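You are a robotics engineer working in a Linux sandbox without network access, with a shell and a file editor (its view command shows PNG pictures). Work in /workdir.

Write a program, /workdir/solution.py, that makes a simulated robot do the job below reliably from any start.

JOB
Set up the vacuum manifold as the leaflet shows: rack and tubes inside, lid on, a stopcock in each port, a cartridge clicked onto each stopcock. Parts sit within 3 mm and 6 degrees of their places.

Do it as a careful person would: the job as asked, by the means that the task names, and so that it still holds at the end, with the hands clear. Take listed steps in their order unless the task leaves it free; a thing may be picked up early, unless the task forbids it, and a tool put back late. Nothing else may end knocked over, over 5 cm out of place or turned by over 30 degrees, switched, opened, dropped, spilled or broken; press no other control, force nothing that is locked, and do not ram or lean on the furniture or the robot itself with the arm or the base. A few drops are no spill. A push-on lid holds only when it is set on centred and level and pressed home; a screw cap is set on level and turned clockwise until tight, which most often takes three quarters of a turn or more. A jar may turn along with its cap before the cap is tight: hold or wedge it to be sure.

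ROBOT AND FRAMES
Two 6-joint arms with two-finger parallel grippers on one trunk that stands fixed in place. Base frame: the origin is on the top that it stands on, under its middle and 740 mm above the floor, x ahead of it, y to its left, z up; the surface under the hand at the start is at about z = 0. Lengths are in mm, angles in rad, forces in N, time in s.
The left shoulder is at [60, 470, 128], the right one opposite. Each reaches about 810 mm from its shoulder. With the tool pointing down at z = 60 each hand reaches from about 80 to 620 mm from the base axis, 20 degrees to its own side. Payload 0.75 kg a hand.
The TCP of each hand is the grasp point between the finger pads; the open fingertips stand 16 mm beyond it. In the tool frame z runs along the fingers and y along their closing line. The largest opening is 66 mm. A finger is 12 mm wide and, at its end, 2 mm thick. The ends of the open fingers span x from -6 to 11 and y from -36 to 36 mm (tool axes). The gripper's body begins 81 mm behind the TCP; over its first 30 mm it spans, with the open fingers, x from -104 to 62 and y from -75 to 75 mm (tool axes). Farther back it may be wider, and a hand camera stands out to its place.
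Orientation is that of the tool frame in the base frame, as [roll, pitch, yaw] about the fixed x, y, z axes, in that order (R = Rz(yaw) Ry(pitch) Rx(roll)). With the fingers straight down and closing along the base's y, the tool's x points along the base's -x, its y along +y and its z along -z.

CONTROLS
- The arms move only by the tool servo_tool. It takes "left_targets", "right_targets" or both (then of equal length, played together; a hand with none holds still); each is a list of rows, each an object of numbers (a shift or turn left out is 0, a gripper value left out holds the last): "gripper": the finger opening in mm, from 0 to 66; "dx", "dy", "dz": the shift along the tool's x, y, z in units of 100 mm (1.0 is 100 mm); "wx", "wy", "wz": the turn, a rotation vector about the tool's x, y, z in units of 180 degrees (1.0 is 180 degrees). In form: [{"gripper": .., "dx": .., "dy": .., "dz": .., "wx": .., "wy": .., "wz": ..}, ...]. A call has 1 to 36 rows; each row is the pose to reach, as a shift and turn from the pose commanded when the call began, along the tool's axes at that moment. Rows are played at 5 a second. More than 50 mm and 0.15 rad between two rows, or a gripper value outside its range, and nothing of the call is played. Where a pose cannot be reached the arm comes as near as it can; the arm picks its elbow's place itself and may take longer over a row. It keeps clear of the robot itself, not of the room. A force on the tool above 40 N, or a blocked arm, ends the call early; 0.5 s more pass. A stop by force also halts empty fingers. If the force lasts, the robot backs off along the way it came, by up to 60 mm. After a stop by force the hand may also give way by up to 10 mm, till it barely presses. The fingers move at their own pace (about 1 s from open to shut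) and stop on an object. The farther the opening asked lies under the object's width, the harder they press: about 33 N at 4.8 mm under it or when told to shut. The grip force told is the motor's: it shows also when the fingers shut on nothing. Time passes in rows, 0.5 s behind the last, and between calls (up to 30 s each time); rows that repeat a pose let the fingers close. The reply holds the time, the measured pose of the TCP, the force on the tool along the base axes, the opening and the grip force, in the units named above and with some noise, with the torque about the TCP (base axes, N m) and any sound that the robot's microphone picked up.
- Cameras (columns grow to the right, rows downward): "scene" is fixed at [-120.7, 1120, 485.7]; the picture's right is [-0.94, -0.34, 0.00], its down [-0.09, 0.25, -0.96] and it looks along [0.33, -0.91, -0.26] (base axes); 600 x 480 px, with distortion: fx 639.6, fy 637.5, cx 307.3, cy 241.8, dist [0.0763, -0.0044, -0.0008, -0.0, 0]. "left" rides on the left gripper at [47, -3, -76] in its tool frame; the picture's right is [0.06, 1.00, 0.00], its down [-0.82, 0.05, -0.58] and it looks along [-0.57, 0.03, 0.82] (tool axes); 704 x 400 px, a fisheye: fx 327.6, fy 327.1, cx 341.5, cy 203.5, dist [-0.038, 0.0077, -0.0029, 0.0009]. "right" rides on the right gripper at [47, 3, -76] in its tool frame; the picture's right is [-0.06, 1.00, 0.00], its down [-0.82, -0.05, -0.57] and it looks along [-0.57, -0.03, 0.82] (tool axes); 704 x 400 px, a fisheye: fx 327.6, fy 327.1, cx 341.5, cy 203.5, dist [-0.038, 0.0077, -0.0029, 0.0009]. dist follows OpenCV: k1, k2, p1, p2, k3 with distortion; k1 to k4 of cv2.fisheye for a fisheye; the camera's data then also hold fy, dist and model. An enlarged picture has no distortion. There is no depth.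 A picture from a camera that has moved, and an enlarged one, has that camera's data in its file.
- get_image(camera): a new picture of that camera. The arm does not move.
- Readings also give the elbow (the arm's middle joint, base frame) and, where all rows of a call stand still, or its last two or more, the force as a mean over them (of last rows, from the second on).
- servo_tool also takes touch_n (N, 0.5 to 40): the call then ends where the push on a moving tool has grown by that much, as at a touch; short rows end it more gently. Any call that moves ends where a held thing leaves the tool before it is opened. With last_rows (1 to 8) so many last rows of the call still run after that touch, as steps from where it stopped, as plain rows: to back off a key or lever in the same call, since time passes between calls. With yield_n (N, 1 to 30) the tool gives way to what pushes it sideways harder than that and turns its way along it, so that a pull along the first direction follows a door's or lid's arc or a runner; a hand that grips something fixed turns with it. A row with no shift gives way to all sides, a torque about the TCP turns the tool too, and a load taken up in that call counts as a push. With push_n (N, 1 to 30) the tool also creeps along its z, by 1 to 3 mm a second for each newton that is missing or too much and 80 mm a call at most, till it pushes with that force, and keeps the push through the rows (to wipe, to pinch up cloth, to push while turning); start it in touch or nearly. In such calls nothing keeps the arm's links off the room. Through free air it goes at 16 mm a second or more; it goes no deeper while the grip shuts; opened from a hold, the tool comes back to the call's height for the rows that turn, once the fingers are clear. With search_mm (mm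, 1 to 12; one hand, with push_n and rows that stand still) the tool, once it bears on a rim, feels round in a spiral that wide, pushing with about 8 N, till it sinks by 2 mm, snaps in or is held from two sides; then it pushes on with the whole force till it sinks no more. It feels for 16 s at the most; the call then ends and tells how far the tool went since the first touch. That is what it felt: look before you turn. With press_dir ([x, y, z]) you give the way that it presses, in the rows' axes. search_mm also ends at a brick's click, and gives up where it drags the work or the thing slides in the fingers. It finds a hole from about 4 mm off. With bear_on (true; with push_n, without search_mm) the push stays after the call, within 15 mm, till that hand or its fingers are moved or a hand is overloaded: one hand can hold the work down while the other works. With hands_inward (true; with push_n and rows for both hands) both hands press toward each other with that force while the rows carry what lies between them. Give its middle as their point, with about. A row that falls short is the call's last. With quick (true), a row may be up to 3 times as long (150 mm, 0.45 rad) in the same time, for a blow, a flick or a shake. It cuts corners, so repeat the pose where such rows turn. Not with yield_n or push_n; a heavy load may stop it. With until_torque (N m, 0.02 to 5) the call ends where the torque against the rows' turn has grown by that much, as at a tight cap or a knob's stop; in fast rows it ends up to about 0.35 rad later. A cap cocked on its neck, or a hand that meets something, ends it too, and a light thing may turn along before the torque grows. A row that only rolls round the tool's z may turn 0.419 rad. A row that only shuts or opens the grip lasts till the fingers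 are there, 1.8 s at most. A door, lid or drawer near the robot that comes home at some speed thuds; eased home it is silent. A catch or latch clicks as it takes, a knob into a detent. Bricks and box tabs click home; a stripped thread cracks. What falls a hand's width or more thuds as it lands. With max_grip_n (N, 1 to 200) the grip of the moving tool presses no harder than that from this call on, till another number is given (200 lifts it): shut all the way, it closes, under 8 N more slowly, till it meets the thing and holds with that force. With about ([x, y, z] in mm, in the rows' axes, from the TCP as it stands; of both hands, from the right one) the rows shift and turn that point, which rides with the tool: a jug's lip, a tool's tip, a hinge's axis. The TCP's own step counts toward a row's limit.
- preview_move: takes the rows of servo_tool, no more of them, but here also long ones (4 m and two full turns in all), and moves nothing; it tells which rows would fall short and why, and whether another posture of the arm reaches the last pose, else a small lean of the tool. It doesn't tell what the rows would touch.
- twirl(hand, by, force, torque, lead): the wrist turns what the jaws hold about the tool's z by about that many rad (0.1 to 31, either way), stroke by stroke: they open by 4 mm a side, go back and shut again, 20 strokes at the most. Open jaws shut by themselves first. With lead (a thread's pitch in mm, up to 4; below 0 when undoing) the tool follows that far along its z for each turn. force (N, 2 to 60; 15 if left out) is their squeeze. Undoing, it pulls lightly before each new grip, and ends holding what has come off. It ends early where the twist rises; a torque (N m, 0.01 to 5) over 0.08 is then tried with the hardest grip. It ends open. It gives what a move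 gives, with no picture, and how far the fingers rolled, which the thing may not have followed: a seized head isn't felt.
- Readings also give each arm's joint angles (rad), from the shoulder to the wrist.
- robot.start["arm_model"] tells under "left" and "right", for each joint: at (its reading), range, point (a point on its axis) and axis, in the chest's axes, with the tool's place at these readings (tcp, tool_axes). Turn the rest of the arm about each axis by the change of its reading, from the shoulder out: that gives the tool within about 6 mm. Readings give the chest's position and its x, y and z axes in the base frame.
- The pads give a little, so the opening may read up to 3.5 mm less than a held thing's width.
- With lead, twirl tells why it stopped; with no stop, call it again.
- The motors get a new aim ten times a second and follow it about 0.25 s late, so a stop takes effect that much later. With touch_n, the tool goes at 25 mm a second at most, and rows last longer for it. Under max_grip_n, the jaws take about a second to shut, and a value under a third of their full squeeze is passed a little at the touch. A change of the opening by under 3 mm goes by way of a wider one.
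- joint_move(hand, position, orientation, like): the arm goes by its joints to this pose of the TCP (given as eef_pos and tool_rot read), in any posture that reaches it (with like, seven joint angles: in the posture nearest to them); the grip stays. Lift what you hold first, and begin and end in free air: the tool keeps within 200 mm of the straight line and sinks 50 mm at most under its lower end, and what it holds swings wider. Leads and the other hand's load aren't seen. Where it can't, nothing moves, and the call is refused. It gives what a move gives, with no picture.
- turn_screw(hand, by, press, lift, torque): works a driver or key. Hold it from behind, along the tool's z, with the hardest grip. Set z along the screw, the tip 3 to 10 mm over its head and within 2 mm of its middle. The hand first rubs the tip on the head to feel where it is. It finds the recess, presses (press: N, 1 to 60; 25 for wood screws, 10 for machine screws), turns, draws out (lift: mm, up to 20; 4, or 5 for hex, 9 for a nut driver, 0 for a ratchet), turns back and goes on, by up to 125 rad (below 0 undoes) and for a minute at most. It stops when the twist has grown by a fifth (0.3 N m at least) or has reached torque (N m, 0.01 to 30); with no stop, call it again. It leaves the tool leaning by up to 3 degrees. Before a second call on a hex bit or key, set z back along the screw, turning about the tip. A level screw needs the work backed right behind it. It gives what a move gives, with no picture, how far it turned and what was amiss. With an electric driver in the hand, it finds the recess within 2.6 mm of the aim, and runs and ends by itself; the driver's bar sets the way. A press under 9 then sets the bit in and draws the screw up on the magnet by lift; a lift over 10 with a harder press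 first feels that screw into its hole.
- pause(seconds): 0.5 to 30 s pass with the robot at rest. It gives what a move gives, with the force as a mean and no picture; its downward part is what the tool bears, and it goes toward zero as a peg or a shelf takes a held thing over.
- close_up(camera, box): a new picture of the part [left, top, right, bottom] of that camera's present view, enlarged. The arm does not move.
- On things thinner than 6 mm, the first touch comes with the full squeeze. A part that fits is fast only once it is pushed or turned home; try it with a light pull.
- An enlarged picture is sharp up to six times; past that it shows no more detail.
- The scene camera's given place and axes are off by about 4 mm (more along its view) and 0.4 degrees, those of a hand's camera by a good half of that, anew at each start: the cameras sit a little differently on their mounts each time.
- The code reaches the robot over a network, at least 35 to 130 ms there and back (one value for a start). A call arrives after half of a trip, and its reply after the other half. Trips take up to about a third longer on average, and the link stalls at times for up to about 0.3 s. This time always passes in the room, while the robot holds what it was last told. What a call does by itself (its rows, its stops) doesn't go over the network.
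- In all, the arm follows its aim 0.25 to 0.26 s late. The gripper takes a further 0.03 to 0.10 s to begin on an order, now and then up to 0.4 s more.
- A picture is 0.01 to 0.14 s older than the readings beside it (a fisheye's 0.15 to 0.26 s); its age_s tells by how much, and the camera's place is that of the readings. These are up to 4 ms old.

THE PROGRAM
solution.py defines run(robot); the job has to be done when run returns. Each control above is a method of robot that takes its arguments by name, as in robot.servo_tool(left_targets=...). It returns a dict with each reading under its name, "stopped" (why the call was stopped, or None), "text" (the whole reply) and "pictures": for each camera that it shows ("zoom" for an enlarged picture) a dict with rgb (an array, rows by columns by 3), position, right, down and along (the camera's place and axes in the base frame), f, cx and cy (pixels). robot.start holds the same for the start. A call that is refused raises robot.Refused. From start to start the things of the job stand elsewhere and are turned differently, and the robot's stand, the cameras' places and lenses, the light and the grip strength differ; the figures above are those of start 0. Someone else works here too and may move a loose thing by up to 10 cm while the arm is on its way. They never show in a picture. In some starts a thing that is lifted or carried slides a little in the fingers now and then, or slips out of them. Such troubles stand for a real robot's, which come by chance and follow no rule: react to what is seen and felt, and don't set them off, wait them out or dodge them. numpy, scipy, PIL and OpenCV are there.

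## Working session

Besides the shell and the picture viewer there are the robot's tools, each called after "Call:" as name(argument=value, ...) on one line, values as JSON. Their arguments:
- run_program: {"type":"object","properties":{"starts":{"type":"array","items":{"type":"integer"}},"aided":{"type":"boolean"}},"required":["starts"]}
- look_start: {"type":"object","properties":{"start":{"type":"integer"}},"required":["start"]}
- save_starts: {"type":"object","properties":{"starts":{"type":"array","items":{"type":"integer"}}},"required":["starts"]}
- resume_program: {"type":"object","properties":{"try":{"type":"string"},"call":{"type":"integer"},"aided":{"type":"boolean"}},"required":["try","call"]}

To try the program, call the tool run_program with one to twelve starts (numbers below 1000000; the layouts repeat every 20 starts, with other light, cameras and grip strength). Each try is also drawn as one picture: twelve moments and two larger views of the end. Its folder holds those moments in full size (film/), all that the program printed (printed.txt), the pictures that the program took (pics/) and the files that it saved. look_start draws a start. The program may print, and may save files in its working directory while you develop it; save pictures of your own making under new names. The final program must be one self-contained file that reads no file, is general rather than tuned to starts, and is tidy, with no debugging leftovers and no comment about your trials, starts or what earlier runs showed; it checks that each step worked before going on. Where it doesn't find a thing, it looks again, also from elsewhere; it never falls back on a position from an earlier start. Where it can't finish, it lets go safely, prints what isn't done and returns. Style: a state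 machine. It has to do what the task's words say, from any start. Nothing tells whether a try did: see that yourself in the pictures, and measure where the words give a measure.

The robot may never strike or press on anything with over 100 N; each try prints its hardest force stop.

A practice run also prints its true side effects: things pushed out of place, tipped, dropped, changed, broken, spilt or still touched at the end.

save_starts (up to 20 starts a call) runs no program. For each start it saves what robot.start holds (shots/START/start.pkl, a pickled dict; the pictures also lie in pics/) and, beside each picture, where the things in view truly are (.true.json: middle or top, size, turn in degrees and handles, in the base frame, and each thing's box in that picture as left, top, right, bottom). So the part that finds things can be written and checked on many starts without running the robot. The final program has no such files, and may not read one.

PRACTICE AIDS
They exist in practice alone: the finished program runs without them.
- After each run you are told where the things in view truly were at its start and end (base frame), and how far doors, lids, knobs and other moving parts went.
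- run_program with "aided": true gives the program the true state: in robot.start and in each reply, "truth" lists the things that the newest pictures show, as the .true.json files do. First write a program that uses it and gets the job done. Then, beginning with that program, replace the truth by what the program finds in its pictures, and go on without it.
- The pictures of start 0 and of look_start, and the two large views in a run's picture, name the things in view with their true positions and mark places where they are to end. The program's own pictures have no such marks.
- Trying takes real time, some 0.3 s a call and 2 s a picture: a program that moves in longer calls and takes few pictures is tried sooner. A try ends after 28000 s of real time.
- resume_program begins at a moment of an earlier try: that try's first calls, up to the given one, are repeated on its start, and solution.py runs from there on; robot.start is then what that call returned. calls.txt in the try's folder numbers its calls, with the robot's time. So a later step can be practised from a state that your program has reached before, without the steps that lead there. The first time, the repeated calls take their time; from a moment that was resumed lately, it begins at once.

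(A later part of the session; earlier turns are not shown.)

```bash
cd /workdir; ls; wc -l src/*; cat src/a_geo.py src/b_mod.py
```

```text
__pycache__
alltrue.py
an1.py
an2.py
an3.py
an4.py
an5.py
an6.py
an7.py
an8.py
an9.py
calib1.pkl
dv.py
lib.py
meas.py
mont.py
pics
runs
shots
solution.py
src
start0
t1.py
t2.py
t3.py
v
vis.py
  216 src/a_geo.py
  101 src/b_mod.py
  153 src/c_vis.py
   93 src/d_filter.py
  122 src/e_arm.py
  136 src/f_world.py
   89 src/g_plan.py
  910 total
"""Sets up the vacuum manifold: rack, tubes, lid, stopcocks, cartridges, in that order.

Things are found by fitting the edges of simple solid models to hand-camera close-ups. One Kalman
filter holds their poses together with the arms' joint errors and the cameras' mounting errors.
A state machine (class Job) takes each part through look, grasp, carry, align, insert and check.
Lengths are in mm, angles in rad, forces in N.
"""
import itertools
from functools import lru_cache

import cv2
import numpy as np

DEG = np.pi / 180
X, Y, Z = np.eye(3)
RANDOM = np.random.default_rng(0)


class Trouble(Exception):
    """A step did not work."""


# ---------------------------------------------------------------- poses (single or stacked)

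def norm(v):
    return np.linalg.norm(v, axis=-1)


def unit(v):
    v = np.asarray(v, float)
    return v / (norm(v)[..., None] + 1e-12)


def skew(v):
    return np.cross(np.eye(3), np.asarray(v, float)[..., None, :])


def pose(shift=(0, 0, 0), turn=(0, 0, 0)):
    """The pose with this origin and rotation vector."""
    shift, turn = np.broadcast_arrays(np.asarray(shift, float), np.asarray(turn, float))
    angle, k = norm(turn)[..., None, None], skew(unit(turn))
    T = np.zeros(shift.shape[:-1] + (4, 4))
    T[..., :3, :3] = np.eye(3) + np.sin(angle) * k + (1 - np.cos(angle)) * k @ k
    T[..., :3, 3], T[..., 3, 3] = shift, 1
    return T


def turned(axis, angle):
    return pose(turn=np.multiply.outer(angle, axis))


def inverse(T):
    return np.linalg.inv(T)


def carry(T, points):
    return np.asarray(points, float) @ np.swapaxes(T[..., :3, :3], -1, -2) + T[..., None, :3, 3]


def place(T, point):
    return T[..., :3, :3] @ np.asarray(point, float) + T[..., :3, 3]


def nudged(T, step):
    """T shifted by step[:3] and turned about its own origin by step[3:], both in the outer axes."""
    step = np.asarray(step, float)
    out = pose(turn=step[..., 3:]) @ T
    out[..., :3, 3] = T[..., :3, 3] + step[..., :3]
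    return out


def between(A, B):
    """The step that nudges A to B."""
    return np.r_[B[:3, 3] - A[:3, 3], cv2.Rodrigues(B[:3, :3] @ A[:3, :3].T)[0].ravel()]


def scatter(S, shape):
    return RANDOM.multivariate_normal(np.zeros(6), S, shape, check_valid='ignore')


def heading(v):
    return np.arctan2(v[..., 1], v[..., 0])


def grid(*axes):
    return np.array(list(itertools.product(*axes)), float)


def pointing(yaw, tilt):
    """The tool turned fingers down and back towards yaw; tilt > 0 swings the fingers that way."""
    return turned(Z, yaw) @ turned(Y, np.pi - np.asarray(tilt))


# ---------------------------------------------------------------- solids

PAINT = {  # brightness, red - green, yellow - blue: against the table top
    'white': (.25, 0, 0), 'grey': (-.35, 0, 0), 'dark': (-.7, 0, 0), 'hole': (-1.2, 0, 0), 'glass': (0, 0, 0),
    'blue': (-.4, -.25, -.5), 'green': (-.5, -.45, .1), 'red': (-.4, .65, .37), 'cream': (0, .1, .25),
    'brass': (-.2, .25, .6)}


class Block:
    """A box, or with top = (x0, y0, x1, y1) a box that tapers to that rectangle."""

    def __init__(self, low, high, paint='dark', creases=True, top=None):
        self.paint, self.creases = paint, creases
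        ends = [(low[0], low[1], high[0], high[1]), top or (low[0], low[1], high[0], high[1])]
        c = np.array([[[(ends[k][2 * i], ends[k][2 * j + 1], (low[2], high[2])[k]) for k in (0, 1)]
                       for j in (0, 1)] for i in (0, 1)], float)
        self.corners, self.size = c.reshape(-1, 3), max(np.subtract(high, low))
        faces = [np.take(c, side, axis) for axis in range(3) for side in (0, 1)]
        normals = unit([np.cross(f[1, 0] - f[0, 0], f[0, 1] - f[0, 0]) for f in faces])
        middles = np.array([f.mean((0, 1)) for f in faces])
        self.normals = normals * np.sign(((middles - self.corners.mean(0)) * normals).sum(1))[:, None]
        self.levels = (middles * self.normals).sum(1)
        self.rims = [(np.take(np.take(c, j, b), i, a), 2 * a + i, 2 * b + j)
                     for a, b in ((0, 1), (0, 2), (1, 2)) for i in (0, 1) for j in (0, 1)]

    def edges(self, eye, step):
        """Runs of (points, tangents, outward directions) on the edges that face the eye."""
        facing = self.normals @ eye > self.levels
        for (a, b), f, g in self.rims:
            if self.paint == 'glass' or facing[f] != facing[g] or (facing[f] and self.creases):
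                n = int(norm(b - a) / step + .7)
                along = (np.arange(n)[:, None] + .5) / max(n, 1)
                yield a + along * (b - a), unit(b - a) + 0 * along, self.normals[f] + self.normals[g] + 0 * along

    def hit(self, eye, rays, shrink):
        """Where eye + t * ray enters the solid."""
        slope = self.normals @ rays.T + 1e-12
        t = (self.levels - shrink - self.normals @ eye)[:, None] / slope
        enter, leave = np.where(slope < 0, t, -np.inf).max(0), np.where(slope > 0, t, np.inf).min(0)
        return np.where((enter < leave) & (leave > 0), enter, np.inf)

    def distance(self, points):
        out = self.normals @ points.T - self.levels[:, None]
        out = np.maximum(out[0::2], out[1::2])
        return np.sqrt((np.maximum(out, 0) ** 2).sum(0)) + np.minimum(out.max(0), 0)


class Rod:
    """A cylinder from a to b; ends tells which of its two circles show as edges."""

    def __init__(self, a, b, radius, paint='dark', ends=(True, True)):
        self.a, self.b, self.radius, self.paint, self.ends = np.array(a, float), np.array(b, float), radius, paint, ends
        self.length, self.axis = norm(self.b - self.a), unit(self.b - self.a)
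        u = unit(np.cross(self.axis, Y if abs(self.axis[1]) < .9 else X))
        self.across = np.array([u, np.cross(self.axis, u)])
        self.corners = np.concatenate([end + radius * self.ring(8) for end in (self.a, self.b)])

    def ring(self, n):
        angle = (np.arange(n) + .5) * 2 * np.pi / n
        return np.c_[np.cos(angle), np.sin(angle)] @ self.across

    def edges(self, eye, step):
        ring, flat = self.ring(max(int(2 * np.pi * self.radius / step), 4)), self.length < .1
        for end, out, shows in zip((self.a, self.b), (-self.axis, self.axis), self.ends):
            if shows:
                seen = ring[((ring @ (eye - end) > self.radius) & (not flat)) | (out @ (eye - end) > 0)]
                yield end + self.radius * seen, np.cross(self.axis, seen), seen + out * (not flat)
        aside = (eye - self.a) @ self.across.T @ self.across
        if not flat and norm(aside) > self.radius:
            n, cos = int(self.length / step + .7), self.radius / norm(aside)
            along = (np.arange(n)[:, None] + .5) / max(n, 1)
            for side in (-1, 1):
                out = unit(aside) * cos + side * np.cross(self.axis, unit(aside)) * np.sqrt(1 - cos * cos)
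                yield self.a + self.radius * out + along * (self.b - self.a), self.axis + 0 * along, out + 0 * along

    def hit(self, eye, rays, shrink):
        start, aside, slope = self.across @ (eye - self.a), rays @ self.across.T, rays @ self.axis + 1e-12
        a, b = (aside * aside).sum(1) + 1e-12, aside @ start
        square = b * b - a * (start @ start - (self.radius - shrink) ** 2)
        root, inset = np.sqrt(np.maximum(square, 0)), min(shrink, self.length / 3)
        caps = (np.array([[inset], [self.length - inset]]) - self.axis @ (eye - self.a)) / slope
        enter, leave = np.maximum((-b - root) / a, caps.min(0)), np.minimum((-b + root) / a, caps.max(0))
        return np.where((square > 0) & (enter < leave) & (leave > 0), enter, np.inf)

    def distance(self, points):
        u, v, w = np.r_[self.across, [self.axis]] @ (points - self.a).T
        out, past = np.hypot(u, v) - self.radius, np.abs(w - self.length / 2) - self.length / 2
        return np.hypot(np.maximum(out, 0), np.maximum(past, 0)) + np.minimum(np.maximum(out, past), 0)


def slab(x, y, z0, z1, paint='dark', creases=True, at=(0, 0)):
    return Block((at[0] - x, at[1] - y, z0), (at[0] + x, at[1] + y, z1), paint, creases)


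def post(radius, z0, z1, paint='dark', ends=(True, True), at=(0, 0)):
    return Rod((*at, z0), (*at, z1), radius, paint, ends)


def disc(radius, z, paint='hole', at=(0, 0)):
    return post(radius, z - .02, z + .04, paint, (False, True), at)


def first_hit(solids, eye, points, shrink=0.):
    """How far along each sight line to the points the first solid comes, and which one it is."""
    t = np.array([s.hit(eye, points - eye, shrink) if s.paint != 'glass' else np.full(len(points), np.inf)
                  for s in solids])
    return t.min(0), t.argmin(0)


def outline(solids, eye, step):
    """Visible edge points with their tangents, outward directions and the colour step going inward."""
    runs = [(*run, np.full(len(run[0]), i)) for i, s in enumerate(solids) for run in s.edges(eye, step)]
    points, tangents, out, owner = (np.concatenate(column) for column in zip(*runs))
    side = unit(np.cross(tangents, points - eye))
    side *= np.where((side * out).sum(1) < 0, -1, 1)[:, None]
    seen = first_hit(solids, eye, points, .1)[0] > 1 - .15 / norm(points - eye)
    points, tangents, side, owner = points[seen], tangents[seen], side[seen], owner[seen]
    t, which = first_hit(solids, eye, np.r_[points - .3 * side, points + .3 * side])
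    paints = np.array([PAINT[s.paint] for s in solids], float)
    inner, outer = np.split(np.where(np.isfinite(t)[:, None], paints[which], 0), 2)
    contrast = inner - outer
    contrast[norm(contrast[:, 1:]) > .2, 0] = 0
    return points, tangents, side, contrast


# ---------------------------------------------------------------- the things (origins at bottom centre)

SLOTS = (-82, -52, -22, 22, 52, 82)
OPEN = 66


def tray(*bars):
    rims = [slab(3, 122.5, 0, 10, 'dark', False, (x, 0)) for x in (-162, 162)]
    rims += [slab(159, 3, 0, 10, 'dark', False, (0, y)) for y in (-119.5, 119.5)]
    return [slab(165, 122.5, 0, 4, 'dark', False), *rims, *bars]


SHAPES = {
    'tank': [slab(112, 46, 0, 10, 'dark', False),
             *(slab(112, 5, 10, 121, 'glass', at=(0, y)) for y in (-41, 41)),
             *(slab(5, 36, 10, 121, 'glass', at=(x, 0)) for x in (-107, 107)),
             Rod((-84, -46, 24), (-84, -52, 24), 7, 'brass'), Rod((-84, -52, 24), (-84, -66, 24), 3.5, 'brass'),
             Rod((84, -46, 95), (84, -58, 95), 15, 'white')],
    'rack': [slab(99, 33, 0, 3, 'blue', False), slab(98.5, 18, 12, 15.6, 'blue'), slab(98.5, 18, 51, 54.5, 'blue'),
             *(slab(1.5, 12, 3, 51, 'blue', at=(x, 0)) for x in (-97, 0, 97)), slab(8.5, 6, 54.5, 96, 'blue'),
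             *(disc(8.7, 54.5, 'blue', (x, 0)) for x in SLOTS)],
    'tube': [post(8, 0, 90, 'white'), disc(7, 90, 'white')],
    'lid': [slab(101, 35, 0, 8, 'white', False), slab(112, 46, 8, 17, 'white'), slab(8, 15, 17, 40, 'white'),
            *(post(8, 17, 29.5, 'grey', (False, True), (x, 0)) for x in SLOTS),
            *(disc(3.2, 29.5, 'hole', (x, 0)) for x in SLOTS)],
    'stopcock': [post(2.9, 0, 10.5, 'cream', (True, False)), post(6, 10.5, 35.8, 'cream'), disc(3.5, 35.8, 'grey'),
                 Rod((0, 7.2, 17.4), (0, -7.7, 17.4), 3.9, 'red'), Block((-1.4, -13.2, 11.7), (1.4, -7.7, 23.2), 'red', False)],
    'cartridge': [post(2.1, 0, 8, 'white', (True, False)), post(7.75, 8, 54, 'white', (True, False)),
                  post(7.8, 54, 66, 'green'), post(7.75, 66, 72, 'white', (False, False)), post(10, 72, 74, 'white')],
    'tube tray': tray(*(slab(15.5, 90, 4, 35, at=(x, 0)) for x in (16.5, 101.5))),
    'parts tray': tray(slab(11, 112, 4, 19, at=(16.5, 0)), slab(13, 112, 4, 34, at=(101.5, 0)),
                       *(disc(r, z, 'hole', (x, y)) for r, z, x in ((3.2, 19, 16.5), (8.2, 34, 101.5))
                         for y in range(-95, 96, 38))),
}
POLE = [post(50, 0, 115), Rod((-10, 0, 110), (-298, 0, 1000), 26)]


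@lru_cache(None)
def bounds(kind):
    corners = np.concatenate([solid.corners for solid in SHAPES[kind]])
    return Block(corners.min(0), corners.max(0))


def fingers(gap, length, base, tip):
    """Both fingers in the tool frame, from their sections (x0, y0, x1, y1) beyond the jaw's face."""
    def section(corners, side):
        y0, y1 = sorted(side * (gap / 2 + y) for y in corners[1::2])
        return corners[0], y0, corners[2], y1
    return [Block((*section(base, side)[:2], 16 - length), (*section(base, side)[2:], 16), 'dark', False, section(tip, side))
            for side in (-1, 1)]


SHAPES['fingertips'] = fingers(OPEN, 20, (-9, 1.8, 11.7, 11.5), (-1.5, -.1, 8.4, 1.5))


def jaws(gap):
    """All of the hand that its camera has in view."""
    return fingers(gap, 62, (-26, 3.5, 22, 27), (-2, 0, 8.5, 2))


# ---------------------------------------------------------------- an arm's kinematics (single or stacked)

SHOULDERS = {'left': (60, 470, 128), 'right': (60, -470, 128)}
LINKS = ((0, 0, 0), (0, 0, 0), (60, 0, 300), (0, 0, 300), (0, 0, 0), (0, 0, 0))
AXES = np.array([Z, Y, Y, Z, Y, Z])
HAND = 199.7
LOWEST = np.array([-2.9, -1.7, .25, -2.9, .25, -2.9])
HIGHEST = np.array([2.9, 1.15, 2.7, 2.9, 2.15, 2.9])


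def frames(side, q):
    """The frame behind each joint, and last the tool's."""
    T, out = pose(SHOULDERS[side]), []
    for i, (link, axis) in enumerate(zip(LINKS, AXES)):
        T = T @ pose(link, np.multiply.outer(q[..., i], axis))
        out.append(T)
    return np.array(out + [T @ pose(HAND * Z)])


def jacobian(side, q):
    F = frames(side, q)
    axes = np.einsum('nij,nj->ni', F[:6, :3, :3], AXES)
    return np.c_[np.cross(axes, F[6, :3, 3] - F[:6, :3, 3]), axes].T


def joints(side, T):
    """The elbow-up joint angles for a tool pose; not a number beyond the arm's length."""
    wrist = place(T, -HAND * Z) - SHOULDERS[side]
    upper, fore, bend = norm(LINKS[2]), norm(LINKS[3]), np.arctan2(LINKS[2][0], LINKS[2][2])
    cos = (norm(wrist) ** 2 - upper ** 2 - fore ** 2) / (2 * upper * fore)
    elbow = np.arccos(np.where(np.abs(cos) < 1, cos, np.nan))
    lean = np.arctan2(norm(wrist[..., :2]), wrist[..., 2]) - np.arctan2(fore * np.sin(elbow), upper + fore * cos)
    M = turned(Y, -lean - elbow) @ turned(Z, -heading(wrist)) @ T
    return np.stack([heading(wrist), lean - bend, elbow + bend, heading(M[..., 2]),
                     np.arccos(np.clip(M[..., 2, 2], -1, 1)), np.arctan2(M[..., 2, 1], -M[..., 2, 0])], -1)


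def within(q):
    return ((q > LOWEST) & (q < HIGHEST)).all(-1)
```

```bash
cd /workdir; cat src/c_vis.py src/d_filter.py
```

```text
# ---------------------------------------------------------------- pictures and edge fitting

def sample(image, pixels):
    flat = pixels.reshape(-1, 2).astype(np.float32)
    rows = np.concatenate([flat, np.zeros((-len(flat) % 512, 2), np.float32)]).reshape(-1, 512, 2)
    out = cv2.remap(image, rows, None, cv2.INTER_LINEAR, borderMode=cv2.BORDER_REPLICATE)
    return out.reshape(-1, 3)[:len(flat)].reshape(pixels.shape[:-1] + (3,))


def response(step, contrast):
    """How well a measured colour step agrees with the expected one; weak ones may go either way."""
    size = np.sqrt((step * step) @ np.float32([1, 2, 2]))
    signed = (step * unit(contrast).astype(np.float32)).sum(-1)
    sure = (np.abs(contrast[..., 0]) > .3) | (norm(contrast[..., 1:]) > .2)
    return np.where(sure, signed, np.maximum(signed, .7 * size))


@lru_cache(None)
def template(kind, direction):
    """A few edge points of that kind as seen from that direction, favouring the ones that stand out."""
    box = bounds(kind)
    points, _, side, contrast = outline(SHAPES[kind], box.corners.mean(0) + 350 * unit(direction), box.size / 35)
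    worth = np.cumsum(np.minimum(norm(contrast), .5) + .06)
    return np.float32([points, side, contrast])[:, np.searchsorted(worth, (np.arange(56) + .5) / 56 * worth[-1])]


class Picture:
    """A close-up. Poses handed to its methods are in the camera's frame."""

    def __init__(self, data, arm):
        self.arm, self.f, self.middle = arm, data['f'], np.array([data['cx'], data['cy']])
        rgb = cv2.GaussianBlur(np.asarray(data['rgb'], np.float32), (0, 0), .8)
        plain = rgb[::6, ::6].reshape(-1, 3)
        plain = plain[(plain.min(1) > 40) & (plain.max(1) < np.minimum(250, 1.35 * plain.min(1)))]
        white = np.median(plain / plain.mean(1, keepdims=True), 0) if len(plain) > 200 else np.ones(3)
        mix = np.array([[1 / 3, 1 / 3, 1 / 3], [1, -1, 0], [.5, .5, -1]]) / white
        self.levels = [cv2.transform(rgb, mix)]
        for _ in range(4):
            self.levels.append(cv2.pyrDown(self.levels[-1]))
        self.free = np.zeros(rgb.shape[:2], np.uint8)
        self.free[3:-3, 3:-3] = 1

    def pixels(self, points):
        return points[..., :2] * (self.f / np.maximum(points[..., 2:], 2)) + self.middle.astype(points.dtype)

    def rays(self, pixels):
        flat = (np.asarray(pixels, float) - self.middle) / self.f
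        return unit(np.concatenate([flat, np.ones_like(flat[..., :1])], -1))

    def cover(self, solids, M, margin):
        """Marks what these solids hide."""
        for solid in solids:
            corners = carry(M, solid.corners)
            hull = cv2.convexHull(self.pixels(corners).astype(np.int32))
            cv2.fillConvexPoly(self.free, hull, 0)
            cv2.polylines(self.free, [hull], True, 0, int(2 * margin * self.f / 100) + 1)

    def shows(self, pixels):
        rows, columns = self.free.shape
        return self.free[np.clip(pixels[..., 1], 0, rows - 1).astype(int),
                         np.clip(pixels[..., 0], 0, columns - 1).astype(int)] > 0

    def coloured(self, paint):
        light, red, yellow = np.moveaxis(self.levels[0], -1, 0)
        red, yellow = red / (light + 15), yellow / (light + 15)
        return (self.free > 0) & {
            'red': (red > .42) & (red > 1.15 * yellow), 'green': (red < -.27) & (yellow > -.12),
            'blue': (yellow < -.36) & (red < -.1), 'brass': (yellow > .42) & (red > .1) & (red < .8 * yellow)}[paint]

    def blobs(self, paint):
        """Sight lines to the patches of that colour, with their solid angles."""
        _, _, stats, middles = cv2.connectedComponentsWithStats(self.coloured(paint).astype(np.uint8))
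        return [(ray, area * ray[2] ** 3 / self.f ** 2)
                for ray, area in zip(self.rays(middles[1:]), stats[1:, 4]) if area >= 6]

    def support(self, kind, poses, blur):
        """For each pose, the mean evidence for that kind's edges when looking blur mm to both sides of them."""
        eyes = unit(-np.einsum('nji,nj->ni', poses[:, :3, :3], place(poses, bounds(kind).corners.mean(0))))
        keys, which = np.unique(np.round(eyes * 3.5).astype(int), axis=0, return_inverse=True)
        points, side, contrast = np.stack([template(kind, tuple(key)) for key in keys], 1)[:, which.ravel()]
        level = int(np.clip(np.log2(blur * self.f / max(np.median(poses[:, 2, 3]), 50)) + .3, 0, len(self.levels) - 1))
        poses = poses.astype(np.float32)
        inner, outer = (self.pixels((points + sign * np.float32(blur) * side) @ poses[:, :3, :3].transpose(0, 2, 1)
                                    + poses[:, None, :3, 3]) for sign in (-1, 1))
        a, b = (sample(self.levels[level], at / 2 ** level) for at in (inner, outer))
        evidence = response((a - b) / ((a + b)[..., :1] / 2 + 15), contrast)
        return (np.tanh(evidence / .25) * (self.shows(inner) & self.shows(outer))).mean(1)

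    def sift(self, kind, poses, S, blurs):
        """Keeps the best supported poses and scatters new ones round them, ever more finely; best first."""
        for blur, finer in zip(blurs, blurs[1:]):
            best = poses[np.argsort(-self.support(kind, poses, blur))[:30]]
            steps = scatter(S * (finer / blurs[0]) ** 2, (12, len(best)))
            poses = np.r_[best, nudged(best + np.zeros((12, 1, 1, 1)), steps).reshape(-1, 4, 4)]
        return poses[np.argsort(-self.support(kind, poses, blurs[-1]))]


class Fit:
    """Draws a model's edges onto those in the picture, from the pose M and within the prior (M0, S)."""

    def __init__(self, picture, edges, M, M0, S, reaches):
        self.M, self.count, self.matched, self.colour, self.merit, self.surprise = M, 0, 0., 0., 0., 0.
        stiffness = np.linalg.inv(S + 1e-8 * np.eye(6))
        for reach in reaches:
            points, tangents, side, contrast = edges(self.M)
            arms = points @ self.M[:3, :3].T
            seen = arms + self.M[:3, 3]
            at = picture.pixels(seen)
            keep = picture.shows(at)
            if keep.sum() < 8:
                return
            arms, seen, at, contrast = arms[keep], seen[keep], at[keep], contrast[keep]
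            along = unit(picture.pixels(seen + .1 * tangents[keep] @ self.M[:3, :3].T) - at)
            across = along[:, ::-1] * [-1, 1]
            outward = picture.pixels(seen + .1 * side[keep] @ self.M[:3, :3].T) - at
            across *= np.where((outward * across).sum(1) < 0, -1, 1)[:, None]
            offsets, strength = self.peaks(picture, at, along, across, contrast, reach + 2)
            slope = np.c_[across, -(across * seen[:, :2]).sum(1) / seen[:, 2]] * picture.f / seen[:, 2:]
            J = np.c_[slope, np.cross(arms, slope)]
            step, rows, astray = np.zeros(6), np.arange(len(J)), between(M0, self.M)
            for scale in np.geomspace(reach, max(reach / 3, .7), 4):
                weights = strength / (1 + ((offsets - (J @ step)[:, None]) / scale) ** 2) ** 2
                best = weights.argmax(1)
                weighted = J.T * weights[rows, best] * (.15 / scale ** 2)
                self.H, pull = weighted @ J, weighted @ offsets[rows, best]
                step = np.linalg.solve(self.H + stiffness, pull - stiffness @ astray)
            self.M, self.pull = nudged(self.M, step), pull - self.H @ step
        tolerance = max(1.1, .2 * picture.f / self.M[2, 3])
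        good = (np.abs(offsets[rows, best] - J @ step) < tolerance) & (strength[rows, best] > 0)
        bright = norm(contrast[:, 1:]) > .35
        self.count, self.matched = len(J), good.mean()
        self.colour = good[bright].mean() if bright.sum() > 5 else self.matched
        self.merit = (good * np.sqrt(strength[rows, best])).sum() / (len(J) + 10)
        astray = between(M0, self.M)
        self.surprise = astray @ stiffness @ astray

    def sound(self):
        return self.matched > .55 and self.colour > .45 and self.surprise < 30

    @staticmethod
    def peaks(picture, at, along, across, contrast, reach):
        """The candidate edges on a short line across each model edge: offsets in pixels, and weights."""
        line = at[:, None] + np.arange(-reach - 2, reach + 3)[:, None] * across[:, None]
        profile = sum(sample(picture.levels[0], line + d * along[:, None]) for d in (-1.5, 0, 1.5)) / 3
        step = (profile[:, :-2] - profile[:, 2:]) / (profile[..., :1].mean(1, keepdims=True) + 15)
        r = response(step, contrast[:, None]) * picture.shows(line[:, 1:-1])
        a, b, c = r[:, :-2], r[:, 1:-1], r[:, 2:]
        peak = (b > a) & (b >= c) & (b > .02)
        offsets = np.arange(-reach, reach + 1) + peak * .5 * (a - c) / np.where(peak, a - 2 * b + c, 1)
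        b = b * peak
        return offsets, np.clip(b / .2, 0, 1) ** .7 * np.sqrt(b / (b.max(1, keepdims=True) + 1e-6))


# ---------------------------------------------------------------- the filter

def spread(shift, degrees):
    """The covariance of a step."""
    return np.diag(np.r_[np.broadcast_to(shift, 3), np.broadcast_to(degrees, 3) * DEG] ** 2)


def lever(arm):
    """Maps a body's step at one point to its step at another, arm away."""
    return np.eye(6) - np.kron([[0, 1], [0, 0]], skew(arm))


def twice(T):
    return np.kron(np.eye(2), T[:3, :3])


class Node:
    """A pose on a parent's (or on the table), with six uncertain numbers in the filter."""

    def __init__(self, world, parent, local, doubt):
        self.world, self.parent, self.local = world, parent, local
        self.rows = slice(len(world.P), len(world.P) + 6)
        world.P = np.pad(world.P, (0, 6))
        world.nodes.append(self)
        self.blur(doubt)

    @property
    def pose(self):
        return self.parent.pose @ self.local if self.parent else self.local

    def slope(self):
        """How the filter's numbers nudge this pose."""
        J, above = np.zeros((6, len(self.world.P))), np.eye(4)
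        if self.parent:
            above = self.parent.pose
            J = lever(above[:3, :3] @ self.local[:3, 3]) @ self.parent.slope()
        J[:, self.rows] += twice(above)
        return J

    def seen_from(self, frame):
        """This pose in another node's frame, and its slope."""
        if frame is None:
            return self.pose, self.slope()
        A, B = frame.pose, self.pose
        return inverse(A) @ B, twice(A).T @ (self.slope() - lever(B[:3, 3] - A[:3, 3]) @ frame.slope())

    def expected(self, frame):
        M, J = self.seen_from(frame)
        return M, J @ self.world.P @ J.T

    def correct(self, step):
        self.local = nudged(self.local, step)

    def blur(self, doubt):
        self.world.P[self.rows, self.rows] += doubt

    def attach(self, parent, doubt):
        """From now on it rides on that parent."""
        self.local, J = self.seen_from(parent)
        self.parent, P = parent, self.world.P
        P[self.rows] = J @ P
        P[:, self.rows] = P @ J.T
        self.blur(doubt)

    def reset(self, parent, local, doubt):
        self.parent, self.local = parent, local
        self.world.P[self.rows], self.world.P[:, self.rows] = 0, 0
        self.blur(doubt)

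    def observe(self, frame, M, H, pull=0, floor=0):
        """Takes in that this pose is M in that frame, with information H; floor is what no measure resolves."""
        P, applied = self.world.P, np.zeros(len(self.world.P))
        for _ in range(2):
            now, J = self.seen_from(frame)
            gain = P @ J.T @ np.linalg.inv(np.eye(6) + H @ (J @ P @ J.T + floor))
            total = gain @ (H @ (between(now, M) + J @ applied) + pull)
            for node in self.world.nodes:
                node.correct((total - applied)[node.rows])
            applied = total
        P -= gain @ H @ J @ P
        P[:] = (P + P.T) / 2


class Thing(Node):
    def __init__(self, world, kind, parent, local, doubt):
        super().__init__(world, parent, local, doubt)
        self.kind, self.solids, self.box, self.seat = kind, SHAPES[kind], bounds(kind), None

    @property
    def middle(self):
        return place(self.pose, self.box.corners.mean(0))
```

```bash
cd /workdir; cat src/e_arm.py src/f_world.py src/g_plan.py
```

```text
# ---------------------------------------------------------------- an arm with its camera

SLACK = np.array([3.3, 2.6, 3, 1.8, .8, 3.3]) / 1000  # friction: how far each joint trails its command, unloaded
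STIFFNESS = np.array([43, 265, 227, 10, 37, 10.4]) * 1000  # N mm / rad


def dense(side, path, shift, turn):
    """The joint path with its steps cut up so that none moves the tool by more than that."""
    out = [path[0]]
    for a, b in zip(path, path[1:]):
        T = frames(side, np.linspace(a, b, 9))[6]
        size = max(np.max(norm(between(A, B).reshape(2, 3)) / (shift, turn)) for A, B in zip(T, T[1:]))
        out += list(np.linspace(a, b, int(8.3 * size) + 2)[1:])
    return np.array(out)


def sag(side, q):
    """How far each joint's command has to lie off it to bear the arm's own weight."""
    F = frames(side, q)
    lumps = (F[2, :3, 3], 1, 2), (F[3, :3, 3], .8, 3), (place(F[6], (-10, 0, -120)), .9, 6)
    moment = sum(mass * np.cross(at - F[:6, :3, 3], Z) * (np.arange(6) < borne)[:, None] for at, mass, borne in lumps)
    return np.einsum('nij,nj,ni->n', F[:6, :3, :3], AXES, moment) * (0, 2, 2, 11, 6.5, 0) * 1e-5


def camera_pose(data):
    T = pose(data['position'])
    u, _, v = np.linalg.svd(np.c_[data['right'], data['down'], data['along']])
    T[:3, :3] = u @ v
    return T


class Arm(Node):
    """Its numbers in the filter are the errors of the six joint readings."""

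    def __init__(self, world, robot, side):
        super().__init__(world, None, np.zeros(6), np.diag((np.array([.7, .7, .7, 1.3, .7, 2.7]) * DEG) ** 2))
        self.robot, self.side, self.held = robot, side, None
        self.note(robot.start)
        self.optics = {key: robot.start['pictures'][side][key] for key in ('f', 'fy', 'cx', 'cy', 'dist')}
        self.extent = np.array(robot.start['pictures'][side]['rgb'].shape[1::-1])
        self.mount = inverse(frames(side, self.reading)[6]) @ camera_pose(robot.start['pictures'][side])
        self.lens = Node(world, self, self.mount, spread(2.5, .3))
        self.tips = Thing(world, 'fingertips', self, np.eye(4), spread(.3, .2))
        self.command, self.trim = self.reading + sag(side, self.reading), np.zeros(6)

    @property
    def q(self):
        return self.reading + self.local

    @property
    def pose(self):
        return frames(self.side, self.q)[6]

    def slope(self):
        J = np.zeros((6, len(self.world.P)))
        J[:, self.rows] = jacobian(self.side, self.q)
        return J

    def correct(self, step):
        self.local = self.local + step

    def note(self, reply):
        roll, pitch, yaw = reply[self.side + '_tool_rot']
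        self.reading = joints(self.side, pose(reply[self.side + '_eef_pos'], yaw * Z) @ turned(Y, pitch) @ turned(X, roll))
        self.gap, self.force = reply[self.side + '_finger_gap'], np.array(reply[self.side + '_contact_force'])

    def wake(self):
        """Commands the pose that the arm is in, so that the command is known from here on."""
        T = frames(self.side, self.command)[6]
        angles = heading(T[2, [2, 1]]), -np.arcsin(T[2, 0]), heading(T[:2, 0])
        self.note(self.robot.joint_move(hand=self.side, position=T[:3, 3].tolist(), orientation=[float(a) for a in angles]))

    def play(self, commands, gap=None, pace=1., **options):
        """Runs through these joint commands; a stop is Trouble."""
        commands = dense(self.side, [self.command, *commands], 45 * pace, .14 * pace)[1:]
        for chunk in np.array_split(commands, -(-len(commands) // 36)):
            poses = inverse(frames(self.side, self.command)[6]) @ frames(self.side, chunk)[6]
            steps = [between(np.eye(4), T) / np.repeat([100, np.pi], 3) for T in poses]
            rows = [dict(zip(('dx', 'dy', 'dz', 'wx', 'wy', 'wz'), step.tolist())) for step in steps]
            if gap is not None:
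                rows[0]['gripper'] = float(gap)
            reply = self.robot.servo_tool(**{self.side + '_targets': rows}, **options)
            self.note(reply)
            self.command = self.reading if reply['stopped'] else chunk[-1]
            if reply['stopped']:
                raise Trouble(f"the {self.side} arm stopped: {reply['stopped']}")

    def follow(self, path, gap=None, pace=1., free=True):
        """Takes the true joints along the path, each command leading its joint by the slack."""
        path = np.array([self.q, *path]) - self.local
        self.blur(np.diag(np.abs(np.diff(path, axis=0)).sum(0) * 1e-3 ** 2))
        ways = np.clip(np.diff(path, axis=0) / 3e-4, -1, 1)
        commands = [q + self.sag + SLACK * way for a, b, way in zip(path, path[1:], ways) for q in (a, b)]
        self.play(commands + [commands[-1]] * 2 + [path[-1] + self.sag], gap, pace)
        if free:
            self.sag = self.sag + .6 * np.abs(ways[-1]) * (path[-1] - self.reading)

    def fisheye(self, points):
        """Where points in the camera's frame show in its whole picture."""
        angle = np.arctan2(norm(points[..., :2]), points[..., 2])
        angle = angle * np.polyval(np.r_[self.optics['dist'][::-1], 1], angle ** 2)
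        return (unit(points[..., :2]) * angle[..., None] * (self.optics['f'], self.optics['fy'])
                + (self.optics['cx'], self.optics['cy']))

    def close_up(self, points, margin=0.):
        """A picture round these points of the room, with the fingers masked."""
        at = self.fisheye(carry(inverse(self.lens.pose), points))
        low, high = np.clip(at.min(0) - margin, 0, self.extent), np.clip(at.max(0) + margin, 0, self.extent)
        half = np.clip((high - low).max() / 2, 45, self.extent[1] / 2)
        middle = np.clip((low + high) / 2, half, self.extent - half)
        box = [int(edge) for edge in np.r_[middle - half, middle + half]]
        return self.develop(self.robot.close_up(camera=self.side, box=box)['pictures']['zoom'])

    def develop(self, data):
        self.reading = joints(self.side, camera_pose(data) @ inverse(self.mount))
        picture = Picture(data, self)
        if self.gap > OPEN - 1.5 and self.tips.expected(self.lens)[1][0, 0] > .2 ** 2:
            self.world.track(picture, self.tips, False)
        picture.cover(jaws(self.gap), inverse(self.lens.local), 1 + 2 * np.sqrt(self.lens.expected(self)[1][0, 0]))
        return picture


# ---------------------------------------------------------------- what is where

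BIG = ('tube tray', 'parts tray', 'rack', 'lid', 'tank')
MARKS = {'stopcock': ('red', 45, ((0, 6, 17.4), (0, -9, 17.4))), 'cartridge': ('green', 170, ((0, 0, 60),))}  # mm2, places
ON_TABLE = Block((-60, -590, -10), (730, 590, 100))


class World:
    """The filter's covariance P, the things found so far, and hints: where colours suggest a small part."""

    def __init__(self):
        self.P, self.nodes, self.things, self.hints = np.zeros((0, 0)), [], [], []
        self.clutter = 280

    def all(self, kind):
        return [thing for thing in self.things if thing.kind == kind]

    def the(self, kind):
        return next(iter(self.all(kind)), None)

    def add(self, kind, parent, local, doubt):
        self.things.append(Thing(self, kind, parent, local, doubt))
        return self.things[-1]

    def forget(self, thing):
        self.things.remove(thing)

    def hidden(self, eye, points, but=None):
        """Which of these points the known things hide from the eye."""
        out = first_hit(POLE, eye, points)[0] < 1
        for thing in self.things:
            back = inverse(thing.pose)
            start, ends = place(back, eye), carry(back, points)
            near = np.flatnonzero(thing.box.hit(start, ends - start, 0) < 1)
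            if len(near) and thing is not but:
                out[near] |= first_hit(thing.solids, start, ends[near], -.2)[0] < 1 - 1.5 / norm(ends[near] - start)
        return out

    def edges(self, picture, kind, but=None):
        """A function from a pose in the camera's frame to the edges that would show."""
        C = picture.arm.lens.pose

        def visible(M):
            found = outline(SHAPES[kind], inverse(M)[:3, 3], max(5 * norm(M[:3, 3]) / picture.f, .4))
            keep = found[0][:, 2] > -2 if kind == 'fingertips' else ~self.hidden(C[:3, 3], carry(C @ M, found[0]), but)
            return [column[keep] for column in found]
        return visible

    def share(self, picture, kind, M, but=None):
        """How much of the outline shows."""
        C, points = picture.arm.lens.pose, outline(SHAPES[kind], inverse(M)[:3, 3], bounds(kind).size / 20)[0]
        shows = picture.shows(picture.pixels(carry(M, points))) & (carry(M, points)[:, 2] > 20)
        return np.mean(shows & ~self.hidden(C[:3, 3], carry(C @ M, points), but)) if shows.any() else 0.

    def locate(self, picture, thing, extra=0):
        """The best fit within what is known of the thing's pose, widened by extra."""
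        M0, S = thing.expected(picture.arm.lens)
        S, edges, pixel = S + extra, self.edges(picture, thing.kind, thing), norm(M0[:3, 3]) / picture.f
        doubt = np.sqrt(np.trace(S[:2, :2]) + np.trace(S[3:, 3:]) * (thing.box.size / 4) ** 2)
        S = S + resolution(thing, M0)
        fit = Fit(picture, edges, M0, M0, S, (int(np.clip(2 * doubt / pixel, 5, 14)), 5, 3))
        if doubt > 3 * pixel and fit.matched < .8:
            blurs = np.geomspace(np.clip(doubt / 2, 2 * pixel, thing.box.size / 10), max(1.5 * pixel, .4), 4)
            start = picture.sift(thing.kind, nudged(M0 + np.zeros((400, 1, 1)), scatter(S, 400)), S / 4, blurs)[0]
            fit = max(fit, Fit(picture, edges, start, M0, S, (7, 4, 3)), key=lambda f: f.merit)
        return fit

    def track(self, picture, thing, loose=True):
        """Refits a known thing, allowing a loose one to have shifted. True: seen, False: gone, None: out of sight."""
        lens = picture.arm.lens
        if self.share(picture, thing.kind, thing.seen_from(lens)[0], thing) < .2:
            return None
        for extra in (0 * np.eye(6), spread(3, 400 / thing.box.size))[:1 + loose]:
            fit = self.locate(picture, thing, extra)
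            if fit.count < 25:
                return None
            if fit.sound():
                thing.blur(extra)
                thing.observe(lens, fit.M, fit.H, fit.pull, resolution(thing, fit.M))
                return True
        return False

    def propose(self, picture, kind, poses, doubt, blurs):
        """The best fit that a search among these poses in the room leads to, either way round."""
        C, S = picture.arm.lens.expected(None)
        best = picture.sift(kind, inverse(C) @ poses, twice(C).T @ doubt @ twice(C), blurs)[0]
        moved = lever((C @ best)[:3, 3] - C[:3, 3])
        S = twice(C).T @ (4 * doubt + moved @ S @ moved.T) @ twice(C)
        fits = [Fit(picture, self.edges(picture, kind), M, M, S, (8, 5, 3)) for M in (best, best @ turned(Z, np.pi))]
        return max(fits, key=lambda fit: fit.merit)

    def discover(self, picture):
        """Searches the picture for the big things that are still missing; they stand upright."""
        for kind in BIG:
            if self.the(kind):
                continue
            C, free = picture.arm.lens.pose, picture.free.copy()
            for thing in self.things:
                if 'tray' in thing.kind and kind not in ('rack', 'lid'):
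                    picture.cover(thing.solids[:1], inverse(C) @ thing.pose, 1)
            pixels = RANDOM.uniform(0, free.shape[::-1], (16000, 2))
            rays = picture.rays(pixels[picture.shows(pixels)]) @ C[:3, :3].T
            places = C[:3, 3] - rays * C[2, 3] / np.minimum(rays[:, 2:], -.01)
            places = places[ON_TABLE.distance(places) < 0]
            if len(places) > 500:
                poses = pose(places, np.outer(RANDOM.uniform(-np.pi, np.pi, len(places)), Z))
                fit = self.propose(picture, kind, poses, spread((10, 10, 5), (1.5, 1.5, 6)), (12, 12, 8, 5, 3, 2))
                if kind == 'tube tray' or kind == 'parts tray':
                    other = 'tube tray' if kind == 'parts tray' else 'parts tray'
                    rival = self.propose(picture, other, np.array([C @ fit.M]), spread(2, .3), (2, 2))
                    kind, fit = max((kind, fit), (other, rival), key=lambda pair: pair[1].merit)
                if fit.sound() and self.share(picture, kind, fit.M) > .65 and not self.the(kind):
                    self.adopt(picture, kind, fit)
            picture.free = free

    def adopt(self, picture, kind, fit):
        """Adds a big thing, on the table or on the tray under it."""
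        lens = picture.arm.lens
        W = lens.pose @ fit.M
        raised = kind in ('rack', 'lid')
        level = pose((*W[:2, 3], 2 * raised), heading(W[:3, 0]) * Z)
        thing = self.add(kind, None, level, spread((30, 30, .2 + 2 * raised), (.05 + .5 * raised,) * 2 + (20,)))
        thing.observe(lens, fit.M, fit.H, fit.pull, resolution(thing, fit.M))
        if kind == 'tube tray':
            for x, y in grid((16.5, 101.5), (-62, 0, 62)):
                self.add('tube', thing, pose((x, y, 4)), spread((1, 1, .5), 1))


def resolution(thing, M):
    """The covariance of what one picture cannot tell about a pose in the camera's frame."""
    size, distance, ray = thing.box.size, norm(M[:3, 3]), unit(M[:3, 3])
    R = spread(.08 + distance / 1800, 14 / size + distance / 5000)
    R[:3, :3] += np.outer(ray, ray) * (distance * (.1 / size + .002)) ** 2
    return R


# ---------------------------------------------------------------- keeping clear

ROOM = [Block((-900, -900, -99), (999, 999, 0)), Block((-900, -900, 0), (999, -598, 2000)),
        Block((738, -900, 0), (999, 999, 2000)), *POLE,
        *(solid for x, y, _ in SHOULDERS.values() for solid in (
            post(112, 0, 22, at=(x, y)), post(72, 0, 170, at=(x, y)), slab(70, 60, 0, 80, at=(x - 120, y))))]
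CLUTTER = Block((-900, -900, -900), (999, 999, 0))
ELSEWHERE = {'left': Block((-900, -900, 0), (999, -330, 2000)), 'right': Block((-900, 330, 0), (999, 999, 2000))}
LIMBS = ((1, Rod((0, 0, 0), (0, 0, 300), 30)), (2, Rod((0, 0, 0), (0, 0, 270), 20)))
BALLS = np.array([  # frame, x, y, z, radius
    *((6, 0, y, -85, 29) for y in (-54, -18, 18, 54)), (6, 47, 0, -78, 21), (6, -88, 0, -122, 29), (6, -55, 0, -125, 29),
    (6, 0, 0, -130, 40), (6, 0, 0, -165, 38), (6, 0, 0, -200, 38), *((2, 0, 0, z, 34) for z in range(50, 300, 50)),
    (2, 0, 0, 0, 55), *((1, 0, 0, z, 32) for z in (150, 200, 250, 300))], float)


def finger_balls(gap):
    back = np.array([1, 4, 9, 15, 23, 33, 45, 60])
    radius = np.minimum(1 + .165 * back, 11)
    return np.array([(6, 2.5 + across * (6 + .36 * d - r), side * (gap / 2 + r), 16 - d, r)
                     for d, r in zip(back, radius) for across in (-1, 0, 1) for side in (-1, 1)])


def clearance(arm, q, gap, skip=(), load=None, clutter=0):
    """For each set of joint angles, the room round the arm and its load (30 at most)."""
    balls = np.r_[BALLS, finger_balls(gap)]
    if load:
        low, high = load.box.corners[[0, -1]]
        lattice = grid(*(np.linspace(a, b, int((b - a) / 25) + 2) for a, b in zip(low, high)))
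        balls = np.r_[balls, [(6, *point, 0) for point in carry(load.local, lattice)]]
    F = frames(arm.side, q)
    points = np.concatenate([carry(F[i], balls[balls[:, 0] == i, 1:4]) for i in (6, 2, 1)], 1)
    radii = np.concatenate([balls[balls[:, 0] == i, 4] for i in (6, 2, 1)])
    room = np.full(points.shape[:2], 30.)
    for i, limb in LIMBS:
        hand = carry(inverse(F[i]), points[:, :7]).reshape(-1, 3)
        room[:, :7] = np.minimum(room[:, :7], limb.distance(hand).reshape(-1, 7) - radii[:7] + 12)
    points, radii, room = points.reshape(-1, 3), np.tile(radii, len(q)), room.ravel()
    groups = [(np.eye(4), solid, [solid]) for solid in ROOM + [ELSEWHERE[arm.side]]]
    groups += [(pose(-clutter * Z), CLUTTER, [CLUTTER])] * (clutter > 0)
    groups += [(inverse(thing.pose), thing.box, thing.solids) for thing in arm.world.things
               if thing not in skip and not isinstance(thing.parent, Arm)]
    for back, box, solids in groups:
        local = carry(back, points)
        near = np.flatnonzero(box.distance(local) - radii < room)
        for solid in solids if len(near) else ():
            if not (isinstance(solid, Rod) and solid.length < .1):
                room[near] = np.minimum(room[near], solid.distance(local[near]) - radii[near])
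    return room.reshape(len(q), -1).min(1)


def route(arm, goal, gap):
    """A clear joint path to the goal, by way of places above or behind its ends."""
    def ways_out(q):
        T = frames(arm.side, q)[6]
        shifts = [up * Z - back * T[:3, 2] for up, back in ((50, 0), (120, 0), (200, 0), (0, 70), (90, 60), (0, 150))]
        out = joints(arm.side, pose(shifts) @ T)
        raised = [np.r_[q[0], lean, elbow, q[3:]] for lean, elbow in ((-.3, 1.5), (-.1, .9), (q[1] - .4, q[2]))]
        return [q, *out[within(out)], *(r for r in raised if within(r))]

    ends = np.array([arm.q, goal])
    tips, rooms = frames(arm.side, ends)[6, :, :3, 3], clearance(arm, ends, gap, load=arm.held)
    starts, finishes = ways_out(ends[0]), ways_out(ends[1])
    stops = starts + finishes

    @lru_cache(None)
    def clear(i, j):
        q = dense(arm.side, [stops[i], stops[j]], 12, .1)
        away = norm(frames(arm.side, q)[6, :, None, :3, 3] - tips)
        return (clearance(arm, q, gap, load=arm.held) > np.minimum((rooms - 1 + .08 * away).min(1), 18)).all()

    def length(way):
        return sum(norm((stops[i] - stops[j]) * (2, 2, 2, 1, 1, .5)) + .1 * (i != j) for i, j in zip(way, way[1:]))

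    last = len(starts)
    for way in sorted(((0, i, j, last) for i in range(last) for j in range(last, len(stops))), key=length):
        if all(i == j or clear(i, j) for i, j in (way[:2], way[2:], way[1:3])):
            return [stops[j] for i, j in zip(way, way[1:]) if i != j]
    return None


def viewpoints(arm, targets, distance, yaws, tilts, aside):
    """Joint angles at which the camera has the targets that far away, and that far aside of the tool's z."""
    T = pointing(yaws, tilts)
    T[:, :3, 3] = targets - place(T, arm.mount[:3, 3] + distance * np.array([-np.sin(aside), 0, np.cos(aside)]))
    q = joints(arm.side, T)
    q = q[within(q)]
    return q[clearance(arm, q, OPEN, load=arm.held) > 20] if len(q) else q
```

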